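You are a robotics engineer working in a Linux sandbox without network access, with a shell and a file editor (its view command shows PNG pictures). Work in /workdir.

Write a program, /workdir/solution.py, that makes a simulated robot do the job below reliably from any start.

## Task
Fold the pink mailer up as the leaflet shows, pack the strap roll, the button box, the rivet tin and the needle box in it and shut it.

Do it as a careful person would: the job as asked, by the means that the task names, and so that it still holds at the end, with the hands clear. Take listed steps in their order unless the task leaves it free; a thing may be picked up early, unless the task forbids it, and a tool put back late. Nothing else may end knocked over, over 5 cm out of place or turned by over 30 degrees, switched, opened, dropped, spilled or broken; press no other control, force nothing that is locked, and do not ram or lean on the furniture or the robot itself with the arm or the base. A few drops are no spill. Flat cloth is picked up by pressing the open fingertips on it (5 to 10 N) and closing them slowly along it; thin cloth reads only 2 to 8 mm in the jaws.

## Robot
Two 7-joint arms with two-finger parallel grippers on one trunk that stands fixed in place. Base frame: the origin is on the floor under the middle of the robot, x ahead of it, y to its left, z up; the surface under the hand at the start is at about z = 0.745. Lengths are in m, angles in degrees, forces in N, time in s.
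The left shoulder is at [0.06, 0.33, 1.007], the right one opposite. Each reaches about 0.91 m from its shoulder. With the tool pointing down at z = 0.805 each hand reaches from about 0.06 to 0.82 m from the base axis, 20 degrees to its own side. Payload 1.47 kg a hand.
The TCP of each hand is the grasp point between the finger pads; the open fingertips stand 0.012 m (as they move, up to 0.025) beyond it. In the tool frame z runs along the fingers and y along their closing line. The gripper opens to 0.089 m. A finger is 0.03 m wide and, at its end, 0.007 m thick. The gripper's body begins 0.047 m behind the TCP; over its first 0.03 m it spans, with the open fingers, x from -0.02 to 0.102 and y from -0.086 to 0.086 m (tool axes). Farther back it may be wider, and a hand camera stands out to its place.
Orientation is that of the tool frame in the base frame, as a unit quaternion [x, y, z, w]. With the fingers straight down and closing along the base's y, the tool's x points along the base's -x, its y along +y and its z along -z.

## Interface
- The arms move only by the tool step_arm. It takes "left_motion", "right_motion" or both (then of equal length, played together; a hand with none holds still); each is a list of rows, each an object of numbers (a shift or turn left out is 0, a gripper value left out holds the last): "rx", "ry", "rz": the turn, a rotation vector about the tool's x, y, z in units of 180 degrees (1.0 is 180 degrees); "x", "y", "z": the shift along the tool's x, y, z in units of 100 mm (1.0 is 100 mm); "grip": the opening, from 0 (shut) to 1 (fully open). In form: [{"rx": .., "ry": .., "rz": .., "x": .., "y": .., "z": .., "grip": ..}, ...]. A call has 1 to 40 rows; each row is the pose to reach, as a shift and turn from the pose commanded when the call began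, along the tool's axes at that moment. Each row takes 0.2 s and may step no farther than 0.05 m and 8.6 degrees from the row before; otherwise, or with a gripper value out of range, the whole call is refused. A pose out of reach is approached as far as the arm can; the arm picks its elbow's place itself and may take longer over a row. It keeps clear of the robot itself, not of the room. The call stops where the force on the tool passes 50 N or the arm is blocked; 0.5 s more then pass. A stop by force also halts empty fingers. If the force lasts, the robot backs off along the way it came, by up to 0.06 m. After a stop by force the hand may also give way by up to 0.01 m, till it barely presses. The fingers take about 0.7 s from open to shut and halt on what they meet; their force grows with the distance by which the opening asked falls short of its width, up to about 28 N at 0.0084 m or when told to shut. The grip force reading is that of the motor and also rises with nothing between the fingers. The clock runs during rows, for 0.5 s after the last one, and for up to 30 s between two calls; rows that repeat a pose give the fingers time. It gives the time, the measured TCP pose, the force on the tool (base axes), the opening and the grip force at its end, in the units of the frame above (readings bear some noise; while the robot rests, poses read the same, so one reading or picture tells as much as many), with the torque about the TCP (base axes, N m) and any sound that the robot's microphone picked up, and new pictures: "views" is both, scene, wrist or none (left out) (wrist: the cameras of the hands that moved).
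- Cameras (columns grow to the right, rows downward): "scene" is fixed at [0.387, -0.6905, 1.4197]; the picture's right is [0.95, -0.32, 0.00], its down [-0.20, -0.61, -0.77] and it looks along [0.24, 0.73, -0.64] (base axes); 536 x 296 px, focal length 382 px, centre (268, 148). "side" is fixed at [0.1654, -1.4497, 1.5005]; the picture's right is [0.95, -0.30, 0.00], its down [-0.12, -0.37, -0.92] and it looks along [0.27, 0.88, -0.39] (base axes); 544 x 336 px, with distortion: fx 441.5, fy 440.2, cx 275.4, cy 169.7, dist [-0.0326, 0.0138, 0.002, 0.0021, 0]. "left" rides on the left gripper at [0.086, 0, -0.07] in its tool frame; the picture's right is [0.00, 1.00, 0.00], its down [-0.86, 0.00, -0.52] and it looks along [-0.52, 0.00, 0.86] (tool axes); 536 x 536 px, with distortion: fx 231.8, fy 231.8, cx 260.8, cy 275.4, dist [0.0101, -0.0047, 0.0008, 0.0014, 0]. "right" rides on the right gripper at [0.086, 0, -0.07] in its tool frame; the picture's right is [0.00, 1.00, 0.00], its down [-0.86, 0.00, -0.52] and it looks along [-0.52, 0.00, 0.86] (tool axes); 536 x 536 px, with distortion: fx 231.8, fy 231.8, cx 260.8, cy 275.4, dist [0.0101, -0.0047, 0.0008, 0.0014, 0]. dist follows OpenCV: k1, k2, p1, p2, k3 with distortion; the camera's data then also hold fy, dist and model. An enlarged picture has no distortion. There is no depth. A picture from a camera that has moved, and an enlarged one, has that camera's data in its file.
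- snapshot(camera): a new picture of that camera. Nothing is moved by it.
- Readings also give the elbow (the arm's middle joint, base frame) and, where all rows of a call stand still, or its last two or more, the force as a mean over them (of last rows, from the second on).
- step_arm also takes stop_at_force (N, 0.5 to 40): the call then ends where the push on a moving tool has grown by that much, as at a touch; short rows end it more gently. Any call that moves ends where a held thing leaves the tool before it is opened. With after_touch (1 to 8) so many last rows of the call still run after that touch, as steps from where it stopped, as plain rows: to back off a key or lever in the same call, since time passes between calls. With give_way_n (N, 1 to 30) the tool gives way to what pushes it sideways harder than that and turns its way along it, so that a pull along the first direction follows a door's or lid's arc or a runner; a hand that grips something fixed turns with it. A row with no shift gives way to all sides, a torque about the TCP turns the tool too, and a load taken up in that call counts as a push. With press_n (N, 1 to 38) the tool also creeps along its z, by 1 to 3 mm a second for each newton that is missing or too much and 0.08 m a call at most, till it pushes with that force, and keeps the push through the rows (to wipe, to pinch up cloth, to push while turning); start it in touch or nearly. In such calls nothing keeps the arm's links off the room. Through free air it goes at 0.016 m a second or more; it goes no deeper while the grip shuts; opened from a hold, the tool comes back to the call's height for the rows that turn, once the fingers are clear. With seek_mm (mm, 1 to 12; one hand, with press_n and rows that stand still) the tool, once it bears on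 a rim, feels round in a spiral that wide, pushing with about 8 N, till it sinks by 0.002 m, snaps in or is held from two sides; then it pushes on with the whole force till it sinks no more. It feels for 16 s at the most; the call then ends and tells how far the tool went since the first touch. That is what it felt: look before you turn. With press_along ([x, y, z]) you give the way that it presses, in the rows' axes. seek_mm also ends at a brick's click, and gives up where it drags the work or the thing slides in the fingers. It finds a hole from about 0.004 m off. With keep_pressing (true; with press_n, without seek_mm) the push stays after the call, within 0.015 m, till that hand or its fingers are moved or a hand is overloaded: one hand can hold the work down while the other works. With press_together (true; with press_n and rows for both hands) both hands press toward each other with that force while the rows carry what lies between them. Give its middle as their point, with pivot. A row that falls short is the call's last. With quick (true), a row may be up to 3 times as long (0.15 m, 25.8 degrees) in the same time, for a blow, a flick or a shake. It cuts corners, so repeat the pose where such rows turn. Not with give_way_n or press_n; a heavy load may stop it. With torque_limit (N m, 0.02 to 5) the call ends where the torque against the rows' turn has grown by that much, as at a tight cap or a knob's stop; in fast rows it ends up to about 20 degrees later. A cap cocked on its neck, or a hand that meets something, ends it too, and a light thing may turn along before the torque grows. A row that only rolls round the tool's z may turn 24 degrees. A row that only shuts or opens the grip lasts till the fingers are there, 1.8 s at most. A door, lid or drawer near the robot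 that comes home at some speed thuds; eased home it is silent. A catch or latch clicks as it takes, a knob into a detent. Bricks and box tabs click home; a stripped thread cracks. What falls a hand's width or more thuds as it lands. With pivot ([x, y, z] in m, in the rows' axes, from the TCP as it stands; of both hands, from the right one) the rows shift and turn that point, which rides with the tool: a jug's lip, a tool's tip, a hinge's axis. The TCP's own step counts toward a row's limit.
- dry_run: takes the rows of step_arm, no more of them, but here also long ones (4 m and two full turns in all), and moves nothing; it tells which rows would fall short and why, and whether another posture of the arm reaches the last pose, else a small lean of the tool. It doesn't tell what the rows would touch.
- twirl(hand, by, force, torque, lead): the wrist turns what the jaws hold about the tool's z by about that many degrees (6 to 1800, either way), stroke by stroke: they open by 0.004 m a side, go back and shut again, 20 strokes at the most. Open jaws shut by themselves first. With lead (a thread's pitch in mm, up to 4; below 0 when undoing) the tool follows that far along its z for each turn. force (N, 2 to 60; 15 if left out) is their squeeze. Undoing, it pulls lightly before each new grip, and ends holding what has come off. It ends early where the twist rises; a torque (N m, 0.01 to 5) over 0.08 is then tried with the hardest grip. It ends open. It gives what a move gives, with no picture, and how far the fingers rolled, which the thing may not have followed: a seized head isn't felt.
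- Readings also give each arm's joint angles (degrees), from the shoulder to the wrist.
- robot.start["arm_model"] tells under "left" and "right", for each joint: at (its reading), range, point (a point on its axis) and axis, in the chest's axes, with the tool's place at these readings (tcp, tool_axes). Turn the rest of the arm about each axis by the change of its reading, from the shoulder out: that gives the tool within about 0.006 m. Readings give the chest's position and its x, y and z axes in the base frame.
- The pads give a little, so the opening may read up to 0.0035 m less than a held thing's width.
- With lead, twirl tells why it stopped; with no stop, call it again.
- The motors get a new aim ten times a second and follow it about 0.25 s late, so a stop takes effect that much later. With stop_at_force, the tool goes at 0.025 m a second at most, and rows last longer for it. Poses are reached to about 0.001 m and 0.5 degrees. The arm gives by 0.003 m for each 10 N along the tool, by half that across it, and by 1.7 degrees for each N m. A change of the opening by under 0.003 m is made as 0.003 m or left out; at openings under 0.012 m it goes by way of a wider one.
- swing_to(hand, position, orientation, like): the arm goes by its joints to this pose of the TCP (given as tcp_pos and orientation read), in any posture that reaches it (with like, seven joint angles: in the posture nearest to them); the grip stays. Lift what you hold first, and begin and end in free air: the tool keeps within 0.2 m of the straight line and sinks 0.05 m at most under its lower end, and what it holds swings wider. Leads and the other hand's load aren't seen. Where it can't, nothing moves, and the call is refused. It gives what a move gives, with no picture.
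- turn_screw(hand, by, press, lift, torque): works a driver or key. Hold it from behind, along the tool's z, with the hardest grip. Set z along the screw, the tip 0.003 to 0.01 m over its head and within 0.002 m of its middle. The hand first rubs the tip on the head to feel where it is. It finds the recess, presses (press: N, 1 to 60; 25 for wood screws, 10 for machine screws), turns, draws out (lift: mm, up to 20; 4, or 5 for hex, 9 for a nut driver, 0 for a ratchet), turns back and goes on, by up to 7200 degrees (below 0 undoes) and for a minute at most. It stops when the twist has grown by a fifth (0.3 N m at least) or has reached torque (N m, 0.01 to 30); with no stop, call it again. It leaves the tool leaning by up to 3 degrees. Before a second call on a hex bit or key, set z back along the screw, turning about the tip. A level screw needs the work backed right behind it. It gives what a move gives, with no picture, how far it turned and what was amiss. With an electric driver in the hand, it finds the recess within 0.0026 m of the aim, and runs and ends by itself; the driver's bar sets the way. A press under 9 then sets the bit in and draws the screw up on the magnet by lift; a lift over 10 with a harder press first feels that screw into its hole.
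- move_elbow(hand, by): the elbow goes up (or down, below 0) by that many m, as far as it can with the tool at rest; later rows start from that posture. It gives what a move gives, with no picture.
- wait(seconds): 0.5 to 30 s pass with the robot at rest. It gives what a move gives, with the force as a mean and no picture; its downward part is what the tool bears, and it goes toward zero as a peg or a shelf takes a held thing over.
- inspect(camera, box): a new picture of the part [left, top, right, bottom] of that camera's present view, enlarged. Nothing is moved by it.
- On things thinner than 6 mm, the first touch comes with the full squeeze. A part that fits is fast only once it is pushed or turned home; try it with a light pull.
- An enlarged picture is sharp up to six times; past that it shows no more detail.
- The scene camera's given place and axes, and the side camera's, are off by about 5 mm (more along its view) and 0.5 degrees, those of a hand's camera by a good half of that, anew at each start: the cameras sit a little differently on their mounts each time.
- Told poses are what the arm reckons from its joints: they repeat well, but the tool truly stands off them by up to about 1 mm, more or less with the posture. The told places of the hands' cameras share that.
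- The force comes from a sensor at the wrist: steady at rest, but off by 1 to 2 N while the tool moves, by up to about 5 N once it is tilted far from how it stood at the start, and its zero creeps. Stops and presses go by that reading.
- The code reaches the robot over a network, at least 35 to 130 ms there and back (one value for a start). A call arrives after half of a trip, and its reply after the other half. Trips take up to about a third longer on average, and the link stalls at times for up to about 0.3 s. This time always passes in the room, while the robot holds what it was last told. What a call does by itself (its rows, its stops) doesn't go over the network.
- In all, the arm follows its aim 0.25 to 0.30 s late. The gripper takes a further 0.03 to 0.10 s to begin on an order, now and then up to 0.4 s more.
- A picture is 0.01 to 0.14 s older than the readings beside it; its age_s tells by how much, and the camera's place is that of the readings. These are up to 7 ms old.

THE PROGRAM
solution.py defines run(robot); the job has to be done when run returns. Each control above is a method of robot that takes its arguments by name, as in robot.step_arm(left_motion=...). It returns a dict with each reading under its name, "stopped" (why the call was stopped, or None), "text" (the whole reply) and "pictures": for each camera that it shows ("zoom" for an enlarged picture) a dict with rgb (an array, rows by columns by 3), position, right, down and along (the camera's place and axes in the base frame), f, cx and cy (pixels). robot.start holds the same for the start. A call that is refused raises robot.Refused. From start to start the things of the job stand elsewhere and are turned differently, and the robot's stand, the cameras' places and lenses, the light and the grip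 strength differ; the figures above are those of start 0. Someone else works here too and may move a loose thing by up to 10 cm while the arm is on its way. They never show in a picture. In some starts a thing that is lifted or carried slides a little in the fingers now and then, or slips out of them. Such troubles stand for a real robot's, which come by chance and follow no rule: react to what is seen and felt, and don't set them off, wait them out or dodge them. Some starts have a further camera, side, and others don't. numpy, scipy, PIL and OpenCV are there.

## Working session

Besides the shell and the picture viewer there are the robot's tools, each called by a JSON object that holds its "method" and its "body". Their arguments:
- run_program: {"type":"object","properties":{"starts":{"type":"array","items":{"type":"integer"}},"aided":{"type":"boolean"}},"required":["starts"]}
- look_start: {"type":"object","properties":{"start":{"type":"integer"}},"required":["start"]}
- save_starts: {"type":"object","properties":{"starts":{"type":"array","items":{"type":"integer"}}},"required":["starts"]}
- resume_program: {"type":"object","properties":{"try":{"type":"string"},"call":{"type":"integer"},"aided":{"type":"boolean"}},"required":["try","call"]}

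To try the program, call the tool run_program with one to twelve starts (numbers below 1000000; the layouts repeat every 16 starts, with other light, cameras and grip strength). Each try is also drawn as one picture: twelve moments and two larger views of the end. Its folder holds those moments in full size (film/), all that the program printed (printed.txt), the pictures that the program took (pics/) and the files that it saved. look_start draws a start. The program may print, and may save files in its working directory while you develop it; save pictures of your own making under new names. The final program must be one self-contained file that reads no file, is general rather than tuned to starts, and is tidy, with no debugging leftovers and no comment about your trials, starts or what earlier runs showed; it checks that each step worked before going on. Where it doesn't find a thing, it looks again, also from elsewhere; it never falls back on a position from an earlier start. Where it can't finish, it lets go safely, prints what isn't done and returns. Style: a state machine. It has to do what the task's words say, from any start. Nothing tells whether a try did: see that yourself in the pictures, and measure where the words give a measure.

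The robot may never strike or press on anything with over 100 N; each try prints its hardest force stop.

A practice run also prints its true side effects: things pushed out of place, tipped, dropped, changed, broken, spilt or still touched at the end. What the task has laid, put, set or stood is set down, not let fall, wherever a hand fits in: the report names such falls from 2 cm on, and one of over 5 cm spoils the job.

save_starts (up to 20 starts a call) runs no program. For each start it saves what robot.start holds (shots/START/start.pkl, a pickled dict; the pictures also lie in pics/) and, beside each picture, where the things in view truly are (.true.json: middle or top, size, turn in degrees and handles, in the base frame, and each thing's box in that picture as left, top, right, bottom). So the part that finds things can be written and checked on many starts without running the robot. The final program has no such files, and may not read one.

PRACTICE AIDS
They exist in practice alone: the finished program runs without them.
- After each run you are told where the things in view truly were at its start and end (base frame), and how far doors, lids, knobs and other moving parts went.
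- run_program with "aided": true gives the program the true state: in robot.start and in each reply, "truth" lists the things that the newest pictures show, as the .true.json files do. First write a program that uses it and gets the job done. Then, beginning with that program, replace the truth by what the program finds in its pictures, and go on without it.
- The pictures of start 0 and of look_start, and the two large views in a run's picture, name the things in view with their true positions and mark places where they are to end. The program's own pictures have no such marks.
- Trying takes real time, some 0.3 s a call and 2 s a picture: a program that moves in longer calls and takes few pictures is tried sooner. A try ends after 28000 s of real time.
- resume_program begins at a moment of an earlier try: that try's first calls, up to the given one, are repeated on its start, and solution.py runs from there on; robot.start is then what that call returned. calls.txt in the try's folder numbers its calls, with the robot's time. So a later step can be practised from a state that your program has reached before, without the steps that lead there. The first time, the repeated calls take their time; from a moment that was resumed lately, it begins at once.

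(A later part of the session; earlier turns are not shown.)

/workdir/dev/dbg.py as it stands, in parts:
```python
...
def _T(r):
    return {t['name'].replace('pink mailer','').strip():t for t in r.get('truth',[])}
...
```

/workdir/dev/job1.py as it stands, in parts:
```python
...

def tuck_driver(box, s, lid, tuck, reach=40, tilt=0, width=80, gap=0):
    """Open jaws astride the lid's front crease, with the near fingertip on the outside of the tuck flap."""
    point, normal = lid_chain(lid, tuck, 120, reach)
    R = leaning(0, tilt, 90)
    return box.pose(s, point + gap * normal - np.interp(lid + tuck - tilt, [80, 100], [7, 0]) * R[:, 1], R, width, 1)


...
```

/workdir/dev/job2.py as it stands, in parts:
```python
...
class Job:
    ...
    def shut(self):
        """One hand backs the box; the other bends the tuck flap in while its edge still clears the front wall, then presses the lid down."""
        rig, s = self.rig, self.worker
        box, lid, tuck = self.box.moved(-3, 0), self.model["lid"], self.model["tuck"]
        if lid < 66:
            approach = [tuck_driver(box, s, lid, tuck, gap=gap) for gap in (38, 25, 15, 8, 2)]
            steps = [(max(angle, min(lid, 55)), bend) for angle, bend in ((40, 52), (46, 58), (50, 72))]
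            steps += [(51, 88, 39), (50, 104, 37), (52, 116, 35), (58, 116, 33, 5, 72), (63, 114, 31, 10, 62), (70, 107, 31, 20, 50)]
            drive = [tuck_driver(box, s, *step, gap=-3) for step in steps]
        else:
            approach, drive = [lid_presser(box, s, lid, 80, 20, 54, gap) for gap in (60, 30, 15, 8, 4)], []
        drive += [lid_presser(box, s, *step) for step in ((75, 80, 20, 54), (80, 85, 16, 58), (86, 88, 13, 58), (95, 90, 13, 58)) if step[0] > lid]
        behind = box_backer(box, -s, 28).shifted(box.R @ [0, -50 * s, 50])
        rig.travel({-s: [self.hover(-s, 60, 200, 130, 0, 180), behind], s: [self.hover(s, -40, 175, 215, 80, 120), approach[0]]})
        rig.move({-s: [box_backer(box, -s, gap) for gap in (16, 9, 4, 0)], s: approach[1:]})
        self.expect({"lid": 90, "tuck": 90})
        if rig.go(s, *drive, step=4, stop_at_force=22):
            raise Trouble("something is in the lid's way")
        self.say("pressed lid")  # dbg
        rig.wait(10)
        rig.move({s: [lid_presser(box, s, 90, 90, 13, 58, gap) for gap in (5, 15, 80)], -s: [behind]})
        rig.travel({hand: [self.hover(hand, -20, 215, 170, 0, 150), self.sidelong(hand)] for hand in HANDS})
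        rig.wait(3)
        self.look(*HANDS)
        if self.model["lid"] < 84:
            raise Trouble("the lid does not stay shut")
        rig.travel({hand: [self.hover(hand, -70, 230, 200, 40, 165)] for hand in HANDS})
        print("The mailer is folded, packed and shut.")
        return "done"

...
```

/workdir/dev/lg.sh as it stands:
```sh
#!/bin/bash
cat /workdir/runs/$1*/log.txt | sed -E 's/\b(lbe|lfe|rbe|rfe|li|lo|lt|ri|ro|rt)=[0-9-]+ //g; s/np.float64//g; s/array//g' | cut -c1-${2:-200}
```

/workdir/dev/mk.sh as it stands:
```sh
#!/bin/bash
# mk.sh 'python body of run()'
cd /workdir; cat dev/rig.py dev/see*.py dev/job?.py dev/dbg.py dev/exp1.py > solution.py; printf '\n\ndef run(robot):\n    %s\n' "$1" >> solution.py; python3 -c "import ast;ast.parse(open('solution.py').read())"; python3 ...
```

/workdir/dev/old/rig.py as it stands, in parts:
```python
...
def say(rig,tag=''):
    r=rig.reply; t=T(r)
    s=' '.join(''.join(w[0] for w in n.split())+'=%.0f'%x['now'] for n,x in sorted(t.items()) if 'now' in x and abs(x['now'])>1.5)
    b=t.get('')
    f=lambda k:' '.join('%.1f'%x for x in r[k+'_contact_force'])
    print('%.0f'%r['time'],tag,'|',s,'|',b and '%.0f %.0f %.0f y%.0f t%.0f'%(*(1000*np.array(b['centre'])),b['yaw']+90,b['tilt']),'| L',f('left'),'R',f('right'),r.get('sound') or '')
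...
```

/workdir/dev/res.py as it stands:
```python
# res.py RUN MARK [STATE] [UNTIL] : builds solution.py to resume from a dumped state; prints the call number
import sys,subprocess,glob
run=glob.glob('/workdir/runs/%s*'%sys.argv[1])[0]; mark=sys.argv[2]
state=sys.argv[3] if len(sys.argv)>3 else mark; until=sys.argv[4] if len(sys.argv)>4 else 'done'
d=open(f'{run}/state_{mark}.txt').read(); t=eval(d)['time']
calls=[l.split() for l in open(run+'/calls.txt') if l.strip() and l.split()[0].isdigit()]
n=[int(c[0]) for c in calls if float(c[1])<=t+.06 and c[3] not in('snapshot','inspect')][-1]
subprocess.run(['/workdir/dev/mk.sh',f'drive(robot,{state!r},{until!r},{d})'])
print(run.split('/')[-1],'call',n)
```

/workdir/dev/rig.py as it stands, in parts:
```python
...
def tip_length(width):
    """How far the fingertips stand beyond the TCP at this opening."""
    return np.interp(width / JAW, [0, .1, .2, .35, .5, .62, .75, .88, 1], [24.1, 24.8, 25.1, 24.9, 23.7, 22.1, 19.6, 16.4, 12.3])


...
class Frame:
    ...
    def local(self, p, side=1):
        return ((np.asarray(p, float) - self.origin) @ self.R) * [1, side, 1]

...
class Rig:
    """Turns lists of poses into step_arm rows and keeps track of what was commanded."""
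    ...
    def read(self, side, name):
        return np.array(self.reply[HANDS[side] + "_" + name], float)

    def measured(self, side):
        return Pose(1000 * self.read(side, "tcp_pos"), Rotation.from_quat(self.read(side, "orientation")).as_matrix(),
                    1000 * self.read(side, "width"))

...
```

```bash
cd /workdir; bash dev/lg.sh 085_start218 220
```

```text
== shut 519.3
526 row 3 w 79.9/80.0 near [-43.7 169.4] far [ 36.2 169.3][('lid', 34.1), ('tuck flap', 46.2)] | b=91 lw=96 l=34 rw=96 t=46 | 451 4 746 y7 t0 | L 0.2 -1.1 -1.0 R 0.6 0.3 0.5 
527 row 6 w 80.5/80.0 near [-50.6 160.4] far [ 29.9 160.2][('lid', 38.2), ('tuck flap', 48.7)] | b=91 lw=96 l=38 rw=96 t=49 | 451 4 746 y7 t0 | L 0.1 -1.0 -0.8 R 0.0 0.8 0.8 
528 row 9 w 80.5/80.0 near [-56.9 151.3] far [ 23.6 151.1][('lid', 42.4), ('tuck flap', 50.5)] | b=91 f=89 lw=96 l=42 rw=96 t=50 | 451 4 746 y7 t0 | L 0.1 -1.1 -0.9 R -0.1 0.5 1.1 
529 row 12 w 80.5/80.0 near [-63.4 140.6] far [ 17.1 140.4][('lid', 47.1), ('tuck flap', 52.7)] | b=91 f=89 lw=96 l=47 rw=96 t=53 | 451 4 746 y7 t0 | L 0.1 -1.1 -0.9 R 0.0 0.8 1.3 
530 row 15 w 80.9/80.0 near [-65.7 130.6] far [ 15.2 130.3][('lid', 50.0), ('tuck flap', 59.8)] | b=91 f=90 lw=96 l=50 rw=96 t=60 | 451 4 746 y7 t0 | L 0.7 -1.2 -1.0 R -1.2 0.4 2.0 
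532 row 18 w 80.9/80.0 near [-66.2 120.4] far [ 14.7 119.8][('lid', 52.9), ('tuck flap', 69.2)] | b=91 f=90 lw=96 l=53 rw=96 t=69 | 451 4 746 y7 t0 | L 1.1 -0.9 -0.7 R -2.0 0.6 2.4 
533 row 21 w 81.2/80.0 near [-62.1 113.2] far [ 19.1 112.6][('lid', 53.7), ('tuck flap', 82.1)] | b=91 f=90 lw=96 l=54 rw=96 t=82 | 452 4 746 y7 t0 | L 2.3 -0.7 -0.2 R -3.7 0.5 2.9 
534 row 24 w 81.2/80.0 near [-52.8 109.7] far [ 28.4 109.1][('lid', 52.9), ('tuck flap', 101.6)] | b=91 f=90 lw=96 l=53 rw=96 t=102 | 452 5 746 y7 t0 | L 2.8 -0.7 0.1 R -4.0 -0.4 3.3 
535 row 27 w 81.5/80.0 near [-43.2 105.6] far [ 38.2 104.6][('lid', 53.8), ('tuck flap', 123.5)] | b=91 f=90 lw=96 l=54 rw=96 t=124 | 452 5 747 y7 t0 | L 3.1 -0.5 -0.4 R -5.0 -1.2 3.5 
536 row 30 w 72.9/72.0 near [-44.8  96.2] far [ 27.8 102.4][('lid', 49.5), ('tuck flap', 120.1)] | b=91 f=90 lw=96 l=50 rw=96 t=120 | 452 5 746 y7 t0 | L 2.8 -0.2 0.4 R -1.6 -0.9 1.9 
538 row 33 w 62.4/62.0 near [-47.4  89. ] far [14.1 99.6][('lid', 49.1), ('tuck flap', 120.2)] | b=91 f=90 lw=96 l=49 rw=96 t=120 | 451 4 746 y7 t0 | L 1.7 -0.8 -0.3 R -0.6 0.0 1.3 
539 row 36 w 55.4/54.8 near [-50.5  80.9] far [ 2.6 96.4][('lid', 53.8), ('tuck flap', 126.3)] | b=91 f=90 lw=96 l=54 rw=96 t=126 | 444 3 746 y7 t0 | L 0.0 -1.1 -0.9 R 1.8 0.3 3.1 
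540 row 39 w 51.2/51.0 near [-55.1  75.2] far [-7.2 93.2][('lid', 58.8), ('tuck flap', 130.0)] | b=91 f=90 lw=96 l=59 rw=96 t=130 | 438 3 746 y7 t0 | L 0.2 -1.3 -1.0 R 2.0 -0.1 3.4 
541 row 42 w 56.1/54.0 near [-67.3  70.4] far [-14.8  90. ][('lid', 63.2), ('tuck flap', 122.6)] | b=91 f=90 lw=96 l=63 rw=96 t=123 | 433 3 746 y6 t0 | L 0.1 -1.2 -1.0 R 1.9 0.4 3.1 
543 row 45 w 60.1/58.0 near [-78.6  67.6] far [-21.   84.5][('lid', 69.5), ('tuck flap', 113.5)] | b=91 f=90 lw=96 l=70 rw=96 t=114 | 429 2 746 y6 t0 | L 0.2 -1.2 -0.9 R 2.6 0.3 3.8 
544 row 48 w 59.1/58.0 near [-82.9  61.4] far [-25.6  75.7][('lid', 78.9), ('tuck flap', 111.2)] | b=91 f=88 lw=96 l=79 rw=96 t=111 | 428 2 746 y6 t0 | L 0.2 -1.1 -0.9 R 1.0 0.6 8.3 
545 row 51 w 60.1/58.0 near [-82.9  55.9] far [-24.7  71. ][('lid', 84.2), ('tuck flap', 110.5)] | b=90 f=87 lw=96 l=84 rw=96 t=110 | 428 2 746 y6 t0 | L 0.1 -1.2 -0.9 R 0.2 -4.2 18.5 
545 pressed lid | b=90 f=87 lw=96 l=84 rw=96 t=110 | 428 2 746 y6 t0 | L 0.1 -1.2 -0.9 R 0.2 -4.2 18.5 
564 SEEN 431.8 -14.0 y11.5 l=54 t=66 mis 0.07 | b=90 f=89 lw=95 l=52 rw=95 t=73 | 430 -15 746 y12 t0 | L 0.0 -1.2 -1.1 R 0.1 0.3 0.0 stopped in row 4 (right hand): the held thing left the tool; the commanded pose is now 
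564 TROUBLE the lid does not stay shut | b=90 f=89 lw=95 l=52 rw=95 t=73 | 430 -15 746 y12 t0 | L 0.0 -1.2 -1.1 R 0.1 0.3 0.0 
```

```bash
cd /workdir; python3 - <<'E'
p='/workdir/dev/job2.py'; s=open(p).read()
a=s.index("            steps = [(max(angle, min(lid, 55)), bend)"); b=s.index("            drive = [tuck_driver(box, s, *step, gap=-3)")
s=s[:a]+'''            steps = [(max(angle, min(lid, 55)), *step) for angle, *step in ((40, 52), (46, 58), (50, 72, 38, 0, 76))]
            steps += [(52, 88, 36, 0, 66), (53, 102, 34, 3, 60), *[(55, 111, 33, 7, 54)] * 3, (63, 112, 31, 13, 52), (70, 107, 31, 20, 50)]
'''+s[b:]
open(p,'w').write(s)
p='/workdir/dev/job1.py'; s=open(p).read()
s=s.replace("reach=40, tilt=0, width=80","reach=38, tilt=0, width=80")
open(p,'w').write(s)
E
python3 dev/res.py 077_start218 shut shut recover
```

```text
077_start218 call 284
```

{"method": "resume_program", "body": {"try": "077_start218", "call": 284, "aided": true}}

```text
start 218: the program ran to its end; ended at 564 s after 24 calls; force stops 0; side effects: none; picture: runs/086_start218/film.png
truly, at the start (base frame, m): pink mailer middle [0.395, 0.012, 0.746], turned -97.0 degrees; strap roll middle [0.51, 0.338, 0.76], turned -92.0 degrees; pink mailer inside top [0.399, 0.011, 0.748], turned -97.0 degrees; button box middle [0.421, 0.345, 0.759], turned -97.0 degrees; rivet tin middle [0.495, -0.32, 0.759], turned -92.0 degrees; needle box middle [0.406, -0.312, 0.758], turned -97.0 degrees; pink mailer right inner wall middle [0.37, -0.186, 0.746], turned to 0.0 degrees (shut 90.0, open 0.0); pink mailer right wall top middle [0.374, -0.152, 0.746], turned to 0.0 degrees (shut 90.0, open 0.0); pink mailer right back ear middle [0.47, -0.121, 0.746], turned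 to 0.0 degrees (shut 90.0, open 0.0); pink mailer right outer wall middle [0.378, -0.117, 0.746], turned to 0.0 degrees (shut 90.0, open 0.0); notions tray middle [0.45, -0.316, 0.75], turned -95.0 degrees; pink mailer right lid wing middle [0.565, -0.121, 0.746], turned to 0.0 degrees (shut 90.0, open 0.0); pink mailer right front ear middle [0.288, -0.098, 0.746], turned to -0.0 degrees (shut 90.0, open 0.0); pink mailer left outer wall middle [0.412, 0.141, 0.746], turned to 0.0 degrees (shut 90.0, open 0.0); pink mailer left front ear middle [0.32, 0.145, 0.746], turned to -0.0 degrees (shut 90.0, open 0.0); pink mailer left wall top middle [0.416, 0.175, 0.746], turned to 0.0 degrees (shut 90.0, open 0.0)
truly, at the end (base frame, m): pink mailer middle [0.439, 0.003, 0.746], turned -83.0 degrees; strap roll middle [0.465, 0.044, 0.758], turned -127.0 degrees; pink mailer inside top [0.443, 0.003, 0.748], turned -83.0 degrees; button box middle [0.407, 0.039, 0.757], turned 96.0 degrees; pink mailer right wall top middle [0.45, -0.092, 0.809], turned to 91.8 degrees (shut 90.0, open 0.0); pink mailer left wall top middle [0.428, 0.097, 0.809], turned to 92.9 degrees (shut 90.0, open 0.0); pink mailer left outer wall middle [0.428, 0.101, 0.778], turned to 89.6 degrees (shut 90.0, open 0.0); pink mailer right outer wall middle [0.451, -0.095, 0.778], turned to 89.6 degrees (shut 90.0, open 0.0); notions tray middle [0.451, -0.316, 0.75], turned -95.0 degrees; pink mailer left lid wing middle [0.429, 0.087, 0.784], turned to 95.4 degrees (shut 90.0, open 0.0); pink mailer right lid wing middle [0.449, -0.081, 0.784], turned to 95.6 degrees (shut 90.0, open 0.0); pink mailer right inner wall middle [0.45, -0.088, 0.778], turned to 87.6 degrees (shut 90.0, open 0.0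); pink mailer left inner wall middle [0.428, 0.094, 0.778], turned to 86.4 degrees (shut 90.0, open 0.0); trim tray middle [0.465, 0.341, 0.75], turned -95.0 degrees; pink mailer lid middle [0.439, 0.003, 0.807], turned to 91.1 degrees (shut 90.0, open 0.0); pink mailer front wall middle [0.378, -0.004, 0.778], turned to 89.3 degrees (shut 90.0, open 0.0)
truly, parts that move: pink mailer right inner wall turns from 90 (shut) to 0 (open) degrees: 0 at the start, 0 to 87.6 on the way, 87.6 at the end; pink mailer right wall top turns from 90 (shut) to 0 (open) degrees: 0 at the start, 0 to 91.8 on the way, 91.8 at the end; pink mailer right back ear turns from 90 (shut) to 0 (open) degrees: 0 at the start, 0 to 0 on the way, 0 at the end; pink mailer right outer wall turns from 90 (shut) to 0 (open) degrees: 0 at the start, 0 to 89.6 on the way, 89.6 at the end; pink mailer right lid wing turns from 90 (shut) to 0 (open) degrees: 0 at the start, 0 to 96.3 on the way, 95.6 at the end; pink mailer right front ear turns from 90 (shut) to 0 (open) degrees: -0 at the start, -0 to -0 on the way, -0 at the end; pink mailer left outer wall turns from 90 (shut) to 0 (open) degrees: 0 at the start, 0 to 89.6 on the way, 89.6 at the end; pink mailer left front ear turns from 90 (shut) to 0 (open) degrees: -0 at the start, -0 to -0 on the way, -0 at the end
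The mailer is folded, packed and shut.
```

```bash
cd /workdir; bash dev/lg.sh 086_start218 220 | sed -E 's/\| b=.*t=[0-9]+ \|/|/'; python3 dev/res.py 077_start218 shut2 shut recover
```

```text
== shut 519.3
526 row 3 w 79.9/80.0 near [-42.5 168.9] far [ 37.4 168.7][('lid', 34.3), ('tuck flap', 46.1)] | 451 4 746 y7 t0 | L 0.1 -1.1 -1.1 R 0.2 0.4 0.6 
527 row 6 w 79.9/80.0 near [-48.5 159.8] far [ 31.4 159.6][('lid', 38.5), ('tuck flap', 48.4)] | 451 4 746 y7 t0 | L 0.1 -1.0 -0.9 R 0.6 0.2 0.4 
528 row 9 w 80.5/80.0 near [-54.9 151.4] far [ 25.6 151. ][('lid', 42.4), ('tuck flap', 50.4)] | 451 4 746 y7 t0 | L 0.1 -1.0 -0.9 R -0.3 0.5 1.2 
529 row 12 w 79.9/80.0 near [-61.  141.4] far [ 18.9 141.2][('lid', 47.0), ('tuck flap', 52.1)] | 451 4 746 y7 t0 | L 0.1 -1.1 -0.9 R 0.7 0.7 1.0 
531 row 15 w 77.9/78.0 near [-63.5 129.3] far [ 14.4 129.3][('lid', 50.5), ('tuck flap', 61.6)] | 451 5 746 y7 t0 | L 1.0 -1.0 -1.0 R -1.7 0.8 2.2 
532 row 18 w 71.6/71.0 near [-61.6 116. ] far [ 10.  115.4][('lid', 53.8), ('tuck flap', 78.7)] | 452 5 746 y7 t0 | L 2.5 -0.8 -0.4 R -3.5 1.1 3.4 
533 row 21 w 55.1/54.0 near [-47.8 101.7] far [  7.  107.6][('lid', 57.2), ('tuck flap', 117.4)] | 453 5 746 y7 t0 | L 4.0 -1.0 -0.8 R -4.6 0.8 3.4 
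535 row 24 w 55.1/53.5 near [-48.7  98.2] far [  5.8 105.9][('lid', 59.0), ('tuck flap', 117.6)] | 453 5 746 y7 t0 | L 4.1 -1.1 -0.7 R -4.3 -0.4 3.1 
536 row 27 w 52.8/52.0 near [-50.2  88.5] far [ 1.4 99.9][('lid', 61.2), ('tuck flap', 117.7)] | 453 5 746 y7 t0 | L 4.2 -1.0 -0.8 R -3.5 0.0 1.9 
537 row 30 w 50.8/50.5 near [-52.6  77.9] far [-4.4 94. ][('lid', 63.8), ('tuck flap', 116.5)] | 452 5 746 y7 t0 | L 2.9 -0.8 0.0 R -1.9 0.0 2.2 
538 row 33 w 51.5/52.0 near [-59.2  73.1] far [-10.9  91. ][('lid', 66.9), ('tuck flap', 112.6)] | 449 4 746 y7 t0 | L 0.1 -1.4 -0.7 R 1.7 0.4 2.5 
539 row 36 w 54.8/55.3 near [-70.5  68. ] far [-18.7  85.9][('lid', 71.9), ('tuck flap', 102.2)] | 445 3 746 y7 t0 | L 0.0 -1.2 -0.8 R 1.2 0.7 2.0 
540 row 39 w 58.4/58.0 near [-82.5  61.8] far [-26.   76.7][('lid', 80.1), ('tuck flap', 98.0)] | 441 3 746 y7 t0 | L 0.2 -1.2 -0.9 R 0.9 0.4 1.8 
542 row 42 w 58.4/58.0 near [-85.5  52.6] far [-28.7  65.8][('lid', 89.1), ('tuck flap', 90.5)] | 439 3 746 y7 t0 | L 0.0 -1.2 -0.7 R 0.1 0.1 2.6 
543 row 44 w 59.1/58.0 near [-84.7  49.2] far [-27.2  63.1][('lid', 91.1), ('tuck flap', 88.5)] | 439 3 746 y7 t0 | L -0.1 -1.1 -0.8 R 0.9 -2.3 8.4 
543 pressed lid | 439 3 746 y7 t0 | L -0.1 -1.1 -0.8 R 0.9 -2.3 8.4 
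561 SEEN 440.8 3.6 y6.8 l=92 t=90 mis 0.03 | 439 3 746 y7 t0 | L 0.2 -0.9 -0.9 R 0.0 0.5 0.1 
077_start218 call 309
```

{"method": "resume_program", "body": {"try": "077_start218", "call": 309, "aided": true}}

```text
start 218: the program ran to its end; ended at 614 s after 21 calls; force stops 0; side effects: none; picture: runs/087_start218/film.png
truly, at the start (base frame, m): pink mailer middle [0.395, 0.012, 0.746], turned -97.0 degrees; strap roll middle [0.51, 0.338, 0.76], turned -92.0 degrees; pink mailer inside top [0.399, 0.011, 0.748], turned -97.0 degrees; button box middle [0.421, 0.345, 0.759], turned -97.0 degrees; rivet tin middle [0.495, -0.32, 0.759], turned -92.0 degrees; needle box middle [0.406, -0.312, 0.758], turned -97.0 degrees; pink mailer right inner wall middle [0.37, -0.186, 0.746], turned to 0.0 degrees (shut 90.0, open 0.0); pink mailer right wall top middle [0.374, -0.152, 0.746], turned to 0.0 degrees (shut 90.0, open 0.0); pink mailer right back ear middle [0.47, -0.121, 0.746], turned to 0.0 degrees (shut 90.0, open 0.0); pink mailer right outer wall middle [0.378, -0.117, 0.746], turned to 0.0 degrees (shut 90.0, open 0.0); notions tray middle [0.45, -0.316, 0.75], turned -95.0 degrees; pink mailer right lid wing middle [0.565, -0.121, 0.746], turned to 0.0 degrees (shut 90.0, open 0.0); pink mailer right front ear middle [0.288, -0.098, 0.746], turned to -0.0 degrees (shut 90.0, open 0.0); pink mailer left outer wall middle [0.412, 0.141, 0.746], turned to 0.0 degrees (shut 90.0, open 0.0); pink mailer left front ear middle [0.32, 0.145, 0.746], turned to -0.0 degrees (shut 90.0, open 0.0); pink mailer left wall top middle [0.416, 0.175, 0.746], turned to 0.0 degrees (shut 90.0, open 0.0)
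truly, at the end (base frame, m): strap roll middle [0.461, 0.045, 0.758], turned -126.0 degrees; pink mailer inside top [0.439, 0.004, 0.748], turned -81.0 degrees; button box middle [0.404, 0.038, 0.757], turned 97.0 degrees; pink mailer left wall top middle [0.421, 0.098, 0.809], turned to 92.6 degrees (shut 90.0, open 0.0); pink mailer right wall top middle [0.449, -0.091, 0.809], turned to 91.4 degrees (shut 90.0, open 0.0); notions tray middle [0.451, -0.316, 0.75], turned -95.0 degrees; pink mailer left outer wall middle [0.421, 0.101, 0.778], turned to 89.6 degrees (shut 90.0, open 0.0); pink mailer right outer wall middle [0.45, -0.094, 0.778], turned to 89.6 degrees (shut 90.0, open 0.0); pink mailer left lid wing middle [0.423, 0.087, 0.784], turned to 96.3 degrees (shut 90.0, open 0.0); pink mailer left inner wall middle [0.422, 0.094, 0.778], turned to 86.7 degrees (shut 90.0, open 0.0); pink mailer right lid wing middle [0.448, -0.08, 0.784], turned to 96.1 degrees (shut 90.0, open 0.0); pink mailer right inner wall middle [0.449, -0.087, 0.778], turned to 87.9 degrees (shut 90.0, open 0.0); trim tray middle [0.465, 0.341, 0.75], turned -95.0 degrees; pink mailer lid middle [0.436, 0.003, 0.807], turned to 91.5 degrees (shut 90.0, open 0.0); pink mailer front wall middle [0.374, -0.006, 0.778], turned to 89.7 degrees (shut 90.0, open 0.0); pink mailer tuck flap middle [0.377, -0.005, 0.777], turned to 88.1 degrees (shut 90.0, open 0.0)
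truly, parts that move: pink mailer right inner wall turns from 90 (shut) to 0 (open) degrees: 0 at the start, 0 to 87.9 on the way, 87.9 at the end; pink mailer right wall top turns from 90 (shut) to 0 (open) degrees: 0 at the start, 0 to 91.5 on the way, 91.4 at the end; pink mailer right back ear turns from 90 (shut) to 0 (open) degrees: 0 at the start, 0 to 0 on the way, 0 at the end; pink mailer right outer wall turns from 90 (shut) to 0 (open) degrees: 0 at the start, 0 to 89.6 on the way, 89.6 at the end; pink mailer right lid wing turns from 90 (shut) to 0 (open) degrees: 0 at the start, 0 to 96.2 on the way, 96.1 at the end; pink mailer right front ear turns from 90 (shut) to 0 (open) degrees: -0 at the start, -0 to -0 on the way, -0 at the end; pink mailer left outer wall turns from 90 (shut) to 0 (open) degrees: 0 at the start, 0 to 89.6 on the way, 89.6 at the end; pink mailer left front ear turns from 90 (shut) to 0 (open) degrees: -0 at the start, -0 to -0 on the way, -0 at the end
The mailer is folded, packed and shut.
```

```bash
cd /workdir; bash dev/lg.sh 087_start218 220| sed -E 's/\| [bf]=.*t=[0-9]+ \|/|/'
```

```text
== shut 574.3
579 row 3 w 80.5/80.0 near [-74.6 118.5] far [  5.9 118.1][('lid', 57.0), ('tuck flap', 54.0)] |  | L 0.5 -1.0 -0.7 R -0.2 0.3 0.6 
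580 row 6 w 71.6/71.0 near [-65.5 110.4] far [  6.1 109.6][('lid', 59.3), ('tuck flap', 71.7)] |  | L 3.1 -2.1 -0.6 R -3.0 0.7 1.4 
582 row 9 w 54.8/54.0 near [-49.4 101.8] far [  5.1 107.7][('lid', 62.6), ('tuck flap', 105.1)] |  | L 5.8 -1.1 -1.3 R -5.4 0.6 2.6 
583 row 12 w 54.8/53.5 near [-50.8  98.5] far [  3.5 106. ][('lid', 63.5), ('tuck flap', 106.4)] |  | L 5.1 -1.0 -0.4 R -5.0 0.0 2.1 
584 row 15 w 52.8/52.0 near [-52.9  88.8] far [ -1.3 100.1][('lid', 67.5), ('tuck flap', 109.3)] |  | L 4.6 -0.8 -0.1 R -4.4 -0.9 1.6 
586 row 18 w 50.5/50.5 near [-55.9  78.3] far [-7.7 93.4][('lid', 71.3), ('tuck flap', 109.3)] |  | L 3.6 -0.4 0.4 R -4.3 0.7 1.5 
588 row 21 w 53.1/52.0 near [-63.   71.7] far [-13.   89.7][('lid', 74.0), ('tuck flap', 101.1)] |  | L 1.4 -0.6 -0.1 R -0.1 -0.1 0.2 
589 row 24 w 56.4/55.3 near [-73.8  68.1] far [-20.3  86.1][('lid', 74.6), ('tuck flap', 100.7)] |  | L 0.3 -1.3 -0.7 R 1.7 -0.3 1.2 
590 row 27 w 56.4/58.0 near [-82.9  62.8] far [-28.3  76.8][('lid', 81.7), ('tuck flap', 96.7)] |  | L 0.2 -1.2 -0.7 R 1.0 0.3 0.9 
592 row 30 w 56.4/58.0 near [-86.5  53.1] far [-31.5  65.6][('lid', 89.7), ('tuck flap', 89.9)] |  | L 0.0 -1.4 -0.8 R 1.6 0.1 1.9 
592 row 32 w 57.1/58.0 near [-85.8  49.2] far [-30.3  62.5][('lid', 91.5), ('tuck flap', 88.1)] |  | L -0.1 -1.4 -0.5 R 0.9 -1.3 9.0 
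592 pressed lid |  | L -0.1 -1.4 -0.5 R 0.9 -1.3 9.0 
611 SEEN 436.8 3.6 y8.5 l=92 t=90 mis 0.02 |  | L 0.5 -1.2 -0.8 R 0.1 0.7 0.0 
```

```bash
cd /workdir; sed -i 's/(63, 112, 31, 13, 52), (70, 107, 31, 20, 50)\]/(63, 112, 31, 12, 50), (70, 107, 31, 18, 48)]/' dev/job2.py; grep -n "steps" dev/job2.py | tail -3; cp dev/exp1.py dev/old/exp_split.py; cat > dev/exp1.py <<'E'


_go=Rig.go
def _go2(self,side,*wp,**o):
    if o.get('stop_at_force')==22 and len(wp)>10:
        job=self.robot.job; B=job.box
        for part in (wp[:8],wp[8:10],wp[10:]):
            r=_go(self,side,*part,**o)
            m=self.measured(side); near=m.p+m.R@[0,side*m.width/2,tip_length(m.width)]
            t=_T(self.reply)
            job.say('DRIVE w %.1f near %s '%(m.width,B.local(near)[[0,2]].round(1))+str([round(t[n]['now'],1) for n in('lid','tuck flap') if n in t]))
            if r: return r
        return r
    return _go(self,side,*wp,**o)
Rig.go=_go2
E
bash dev/mk.sh 'drive(robot)'; grep -h "set down" runs/077_*/log.txt | awk '{print $4}' | xargs -n4 | tr '\n' ';'
```

```text
642:            steps = [(max(angle, min(lid, 55)), *step) for angle, *step in ((40, 52), (46, 58), (50, 72, 38, 0, 76))]
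643:            steps += [(52, 88, 36, 0, 66), (53, 102, 34, 3, 60), *[(55, 111, 33, 7, 54)] * 3, (63, 112, 31, 12, 50), (70, 107, 31, 18, 48)]
644:            drive = [tuck_driver(box, s, *step, gap=-3) for step in steps]
0.8 3.3 -1.0 9.0;-0.1 0.4 -0.2 -0.1;0.8 -1.2 0.2 1.3;-0.7 -0.2 -0.5 0.8;-0.3 -0.6 -0.4 -1.0;-0.6 0.3 -0.1 -0.6;1.0 -0.7 1.4 1.3;0.3 1.1 0.2 0.1;-0.3 -1.4 4.2 1.0;1.9 -0.1 3.0 0.2;-0.8 2.5 0.3 0.8;-0.3 -0.6 -0.7 -1.3;
```

{"method": "run_program", "body": {"starts": [218,224,225,226,227,228,229,230,231,232,233,235], "aided": true}}

```text
start 218: the program ran to its end; ended at 593 s after 338 calls; force stops 0; side effects: none; picture: runs/088_start218/film.png
truly, at the start (base frame, m): pink mailer middle [0.395, 0.012, 0.746], turned -97.0 degrees; strap roll middle [0.51, 0.338, 0.76], turned -92.0 degrees; pink mailer inside top [0.399, 0.011, 0.748], turned -97.0 degrees; button box middle [0.421, 0.345, 0.759], turned -97.0 degrees; rivet tin middle [0.495, -0.32, 0.759], turned -92.0 degrees; needle box middle [0.406, -0.312, 0.758], turned -97.0 degrees; pink mailer right inner wall middle [0.37, -0.186, 0.746], turned to 0.0 degrees (shut 90.0, open 0.0); pink mailer right wall top middle [0.374, -0.152, 0.746], turned to 0.0 degrees (shut 90.0, open 0.0); pink mailer right back ear middle [0.47, -0.121, 0.746], turned to 0.0 degrees (shut 90.0, open 0.0); pink mailer right outer wall middle [0.378, -0.117, 0.746], turned to 0.0 degrees (shut 90.0, open 0.0); notions tray middle [0.45, -0.316, 0.75], turned -95.0 degrees; pink mailer right lid wing middle [0.565, -0.121, 0.746], turned to 0.0 degrees (shut 90.0, open 0.0); pink mailer right front ear middle [0.288, -0.098, 0.746], turned to -0.0 degrees (shut 90.0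, open 0.0); pink mailer left outer wall middle [0.412, 0.141, 0.746], turned to 0.0 degrees (shut 90.0, open 0.0); pink mailer left front ear middle [0.32, 0.145, 0.746], turned to -0.0 degrees (shut 90.0, open 0.0); pink mailer left wall top middle [0.416, 0.175, 0.746], turned to 0.0 degrees (shut 90.0, open 0.0)
truly, at the end (base frame, m): pink mailer middle [0.443, 0.004, 0.746], turned -83.0 degrees; strap roll middle [0.47, 0.044, 0.758], turned -126.0 degrees; pink mailer inside top [0.447, 0.004, 0.748], turned -83.0 degrees; button box middle [0.412, 0.038, 0.757], turned 96.0 degrees; rivet tin middle [0.482, -0.027, 0.757], turned -43.0 degrees; needle box middle [0.425, -0.037, 0.756], turned -82.0 degrees; pink mailer right wall top middle [0.454, -0.091, 0.809], turned to 92.7 degrees (shut 90.0, open 0.0); pink mailer left wall top middle [0.432, 0.098, 0.809], turned to 91.2 degrees (shut 90.0, open 0.0); pink mailer right front ear middle [0.42, -0.095, 0.777], turned to 89.5 degrees (shut 90.0, open 0.0); pink mailer left front ear middle [0.397, 0.094, 0.777], turned to 89.5 degrees (shut 90.0, open 0.0); notions tray middle [0.451, -0.316, 0.75], turned -95.0 degrees; pink mailer right outer wall middle [0.455, -0.094, 0.778], turned to 89.6 degrees (shut 90.0, open 0.0); pink mailer left outer wall middle [0.431, 0.101, 0.778], turned to 89.6 degrees (shut 90.0, open 0.0); pink mailer right lid wing middle [0.453, -0.08, 0.784], turned to 96.1 degrees (shut 90.0, open 0.0); pink mailer right inner wall middle [0.454, -0.087, 0.778], turned to 86.7 degrees (shut 90.0, open 0.0); pink mailer left lid wing middle [0.433, 0.088, 0.784], turned to 95.8 degrees (shut 90.0, open 0.0)
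truly, parts that move: pink mailer right inner wall turns from 90 (shut) to 0 (open) degrees: 0 at the start, 0 to 109.4 on the way, 86.7 at the end; pink mailer right wall top turns from 90 (shut) to 0 (open) degrees: 0 at the start, 0 to 99.2 on the way, 92.7 at the end; pink mailer right back ear turns from 90 (shut) to 0 (open) degrees: 0 at the start, -21.4 to 155.3 on the way, 89.6 at the end; pink mailer right outer wall turns from 90 (shut) to 0 (open) degrees: 0 at the start, 0 to 90.4 on the way, 89.6 at the end; pink mailer right lid wing turns from 90 (shut) to 0 (open) degrees: 0 at the start, 0 to 167.1 on the way, 96.1 at the end; pink mailer right front ear turns from 90 (shut) to 0 (open) degrees: -0 at the start, -0.2 to 164.5 on the way, 89.5 at the end; pink mailer left outer wall turns from 90 (shut) to 0 (open) degrees: 0 at the start, 0 to 90.4 on the way, 89.6 at the end; pink mailer left front ear turns from 90 (shut) to 0 (open) degrees: -0 at the start, -0.2 to 162.8 on the way, 89.5 at the end
420 lift TROUBLE the needle box is not in the jaws
The mailer is folded, packed and shut.

start 224: the program ran to its end; ended at 599 s after 307 calls; force stops 0; side effects: none; picture: runs/088_start224/film.png
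truly, at the start (base frame, m): pink mailer middle [0.556, 0.065, 0.746], turned -90.0 degrees; strap roll middle [0.655, 0.399, 0.76], turned -93.0 degrees; pink mailer inside top [0.56, 0.065, 0.748], turned -90.0 degrees; button box middle [0.565, 0.408, 0.759], turned -99.0 degrees; rivet tin middle [0.653, -0.275, 0.759], turned -88.0 degrees; needle box middle [0.563, -0.274, 0.758], turned -93.0 degrees; pink mailer right front ear middle [0.464, -0.057, 0.746], turned to -0.0 degrees (shut 90.0, open 0.0); pink mailer right inner wall middle [0.555, -0.134, 0.746], turned to 0.0 degrees (shut 90.0, open 0.0); pink mailer right wall top middle [0.555, -0.1, 0.746], turned to 0.0 degrees (shut 90.0, open 0.0); pink mailer right outer wall middle [0.556, -0.065, 0.746], turned to 0.0 degrees (shut 90.0, open 0.0); pink mailer left front ear middle [0.464, 0.187, 0.746], turned to -0.0 degrees (shut 90.0, open 0.0); pink mailer left inner wall middle [0.556, 0.264, 0.746], turned to 0.0 degrees (shut 90.0, open 0.0); pink mailer left wall top middle [0.556, 0.23, 0.746], turned to 0.0 degrees (shut 90.0, open 0.0); pink mailer left outer wall middle [0.556, 0.195, 0.746], turned to 0.0 degrees (shut 90.0, open 0.0); pink mailer front wall middle [0.463, 0.065, 0.746], turned to 0.0 degrees (shut 90.0, open 0.0); notions tray middle [0.608, -0.275, 0.75], turned -90.0 degrees
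truly, at the end (base frame, m): pink mailer middle [0.475, 0.058, 0.746], turned -92.0 degrees; strap roll middle [0.506, 0.092, 0.758], turned -137.0 degrees; pink mailer inside top [0.479, 0.058, 0.748], turned -92.0 degrees; button box middle [0.45, 0.095, 0.757], turned 88.0 degrees; rivet tin middle [0.508, 0.02, 0.757], turned -50.0 degrees; needle box middle [0.451, 0.022, 0.756], turned -90.0 degrees; pink mailer right wall top middle [0.472, -0.037, 0.809], turned to 91.7 degrees (shut 90.0, open 0.0); pink mailer left wall top middle [0.477, 0.153, 0.809], turned to 92.0 degrees (shut 90.0, open 0.0); pink mailer right front ear middle [0.438, -0.036, 0.777], turned to 89.5 degrees (shut 90.0, open 0.0); pink mailer left front ear middle [0.443, 0.154, 0.777], turned to 89.5 degrees (shut 90.0, open 0.0); pink mailer right outer wall middle [0.472, -0.041, 0.778], turned to 89.6 degrees (shut 90.0, open 0.0); pink mailer left outer wall middle [0.477, 0.156, 0.778], turned to 89.6 degrees (shut 90.0, open 0.0); pink mailer right lid wing middle [0.473, -0.027, 0.784], turned to 96.2 degrees (shut 90.0, open 0.0); pink mailer right inner wall middle [0.472, -0.034, 0.778], turned to 87.6 degrees (shut 90.0, open 0.0); pink mailer left lid wing middle [0.477, 0.142, 0.784], turned to 95.5 degrees (shut 90.0, open 0.0); pink mailer left inner wall middle [0.477, 0.149, 0.778], turned to 87.4 degrees (shut 90.0, open 0.0)
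truly, parts that move: pink mailer right front ear turns from 90 (shut) to 0 (open) degrees: -0 at the start, -0.3 to 169.8 on the way, 89.5 at the end; pink mailer right inner wall turns from 90 (shut) to 0 (open) degrees: 0 at the start, 0 to 109.3 on the way, 87.6 at the end; pink mailer right wall top turns from 90 (shut) to 0 (open) degrees: 0 at the start, 0 to 98.3 on the way, 91.7 at the end; pink mailer right outer wall turns from 90 (shut) to 0 (open) degrees: 0 at the start, 0 to 90.5 on the way, 89.6 at the end; pink mailer left front ear turns from 90 (shut) to 0 (open) degrees: -0 at the start, -0.3 to 164.7 on the way, 89.5 at the end; pink mailer left inner wall turns from 90 (shut) to 0 (open) degrees: 0 at the start, 0 to 108.4 on the way, 87.4 at the end; pink mailer left wall top turns from 90 (shut) to 0 (open) degrees: 0 at the start, 0 to 98.2 on the way, 92 at the end; pink mailer left outer wall turns from 90 (shut) to 0 (open) degrees: 0 at the start, 0 to 90.4 on the way, 89.6 at the end
The mailer is folded, packed and shut.

start 225: the program ran to its end; ended at 587 s after 302 calls; force stops 0; side effects: none; picture: runs/088_start225/film.png
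truly, at the start (base frame, m): pink mailer middle [0.422, 0.03, 0.746], turned -85.0 degrees; strap roll middle [0.502, 0.355, 0.76], turned -93.0 degrees; pink mailer inside top [0.426, 0.03, 0.748], turned -85.0 degrees; button box middle [0.412, 0.365, 0.759], turned -99.0 degrees; rivet tin middle [0.503, -0.32, 0.759], turned -67.0 degrees; needle box middle [0.418, -0.35, 0.758], turned -73.0 degrees; pink mailer right inner wall middle [0.437, -0.169, 0.746], turned to 0.0 degrees (shut 90.0, open 0.0); pink mailer right wall top middle [0.435, -0.135, 0.746], turned to 0.0 degrees (shut 90.0, open 0.0); pink mailer right back ear middle [0.523, -0.085, 0.746], turned to 0.0 degrees (shut 90.0, open 0.0); pink mailer right outer wall middle [0.432, -0.1, 0.746], turned to 0.0 degrees (shut 90.0, open 0.0); pink mailer left wall top middle [0.409, 0.194, 0.746], turned to 0.0 degrees (shut 90.0, open 0.0); notions tray middle [0.461, -0.335, 0.75], turned -70.0 degrees; pink mailer left inner wall middle [0.406, 0.228, 0.746], turned to 0.0 degrees (shut 90.0, open 0.0); pink mailer right lid wing middle [0.615, -0.066, 0.746], turned to 0.0 degrees (shut 90.0, open 0.0); pink mailer left outer wall middle [0.411, 0.159, 0.746], turned to 0.0 degrees (shut 90.0, open 0.0); pink mailer right front ear middle [0.34, -0.1, 0.746], turned to -0.0 degrees (shut 90.0, open 0.0)
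truly, at the end (base frame, m): pink mailer middle [0.446, 0.024, 0.746], turned -90.0 degrees; strap roll middle [0.477, 0.06, 0.758], turned -135.0 degrees; pink mailer inside top [0.45, 0.024, 0.748], turned -90.0 degrees; button box middle [0.42, 0.062, 0.757], turned 88.0 degrees; rivet tin middle [0.481, -0.012, 0.757], turned -28.0 degrees; needle box middle [0.423, -0.015, 0.756], turned -89.0 degrees; pink mailer right wall top middle [0.446, -0.071, 0.809], turned to 92.3 degrees (shut 90.0, open 0.0); pink mailer left wall top middle [0.446, 0.119, 0.809], turned to 92.7 degrees (shut 90.0, open 0.0); pink mailer right front ear middle [0.412, -0.071, 0.777], turned to 89.5 degrees (shut 90.0, open 0.0); pink mailer left front ear middle [0.411, 0.119, 0.777], turned to 89.5 degrees (shut 90.0, open 0.0); pink mailer right outer wall middle [0.446, -0.075, 0.778], turned to 89.6 degrees (shut 90.0, open 0.0); pink mailer left outer wall middle [0.446, 0.122, 0.778], turned to 89.6 degrees (shut 90.0, open 0.0); pink mailer right lid wing middle [0.446, -0.061, 0.784], turned to 95.1 degrees (shut 90.0, open 0.0); pink mailer left lid wing middle [0.446, 0.109, 0.784], turned to 95.5 degrees (shut 90.0, open 0.0); pink mailer right inner wall middle [0.446, -0.068, 0.778], turned to 87.1 degrees (shut 90.0, open 0.0); pink mailer left inner wall middle [0.446, 0.115, 0.778], turned to 86.6 degrees (shut 90.0, open 0.0)
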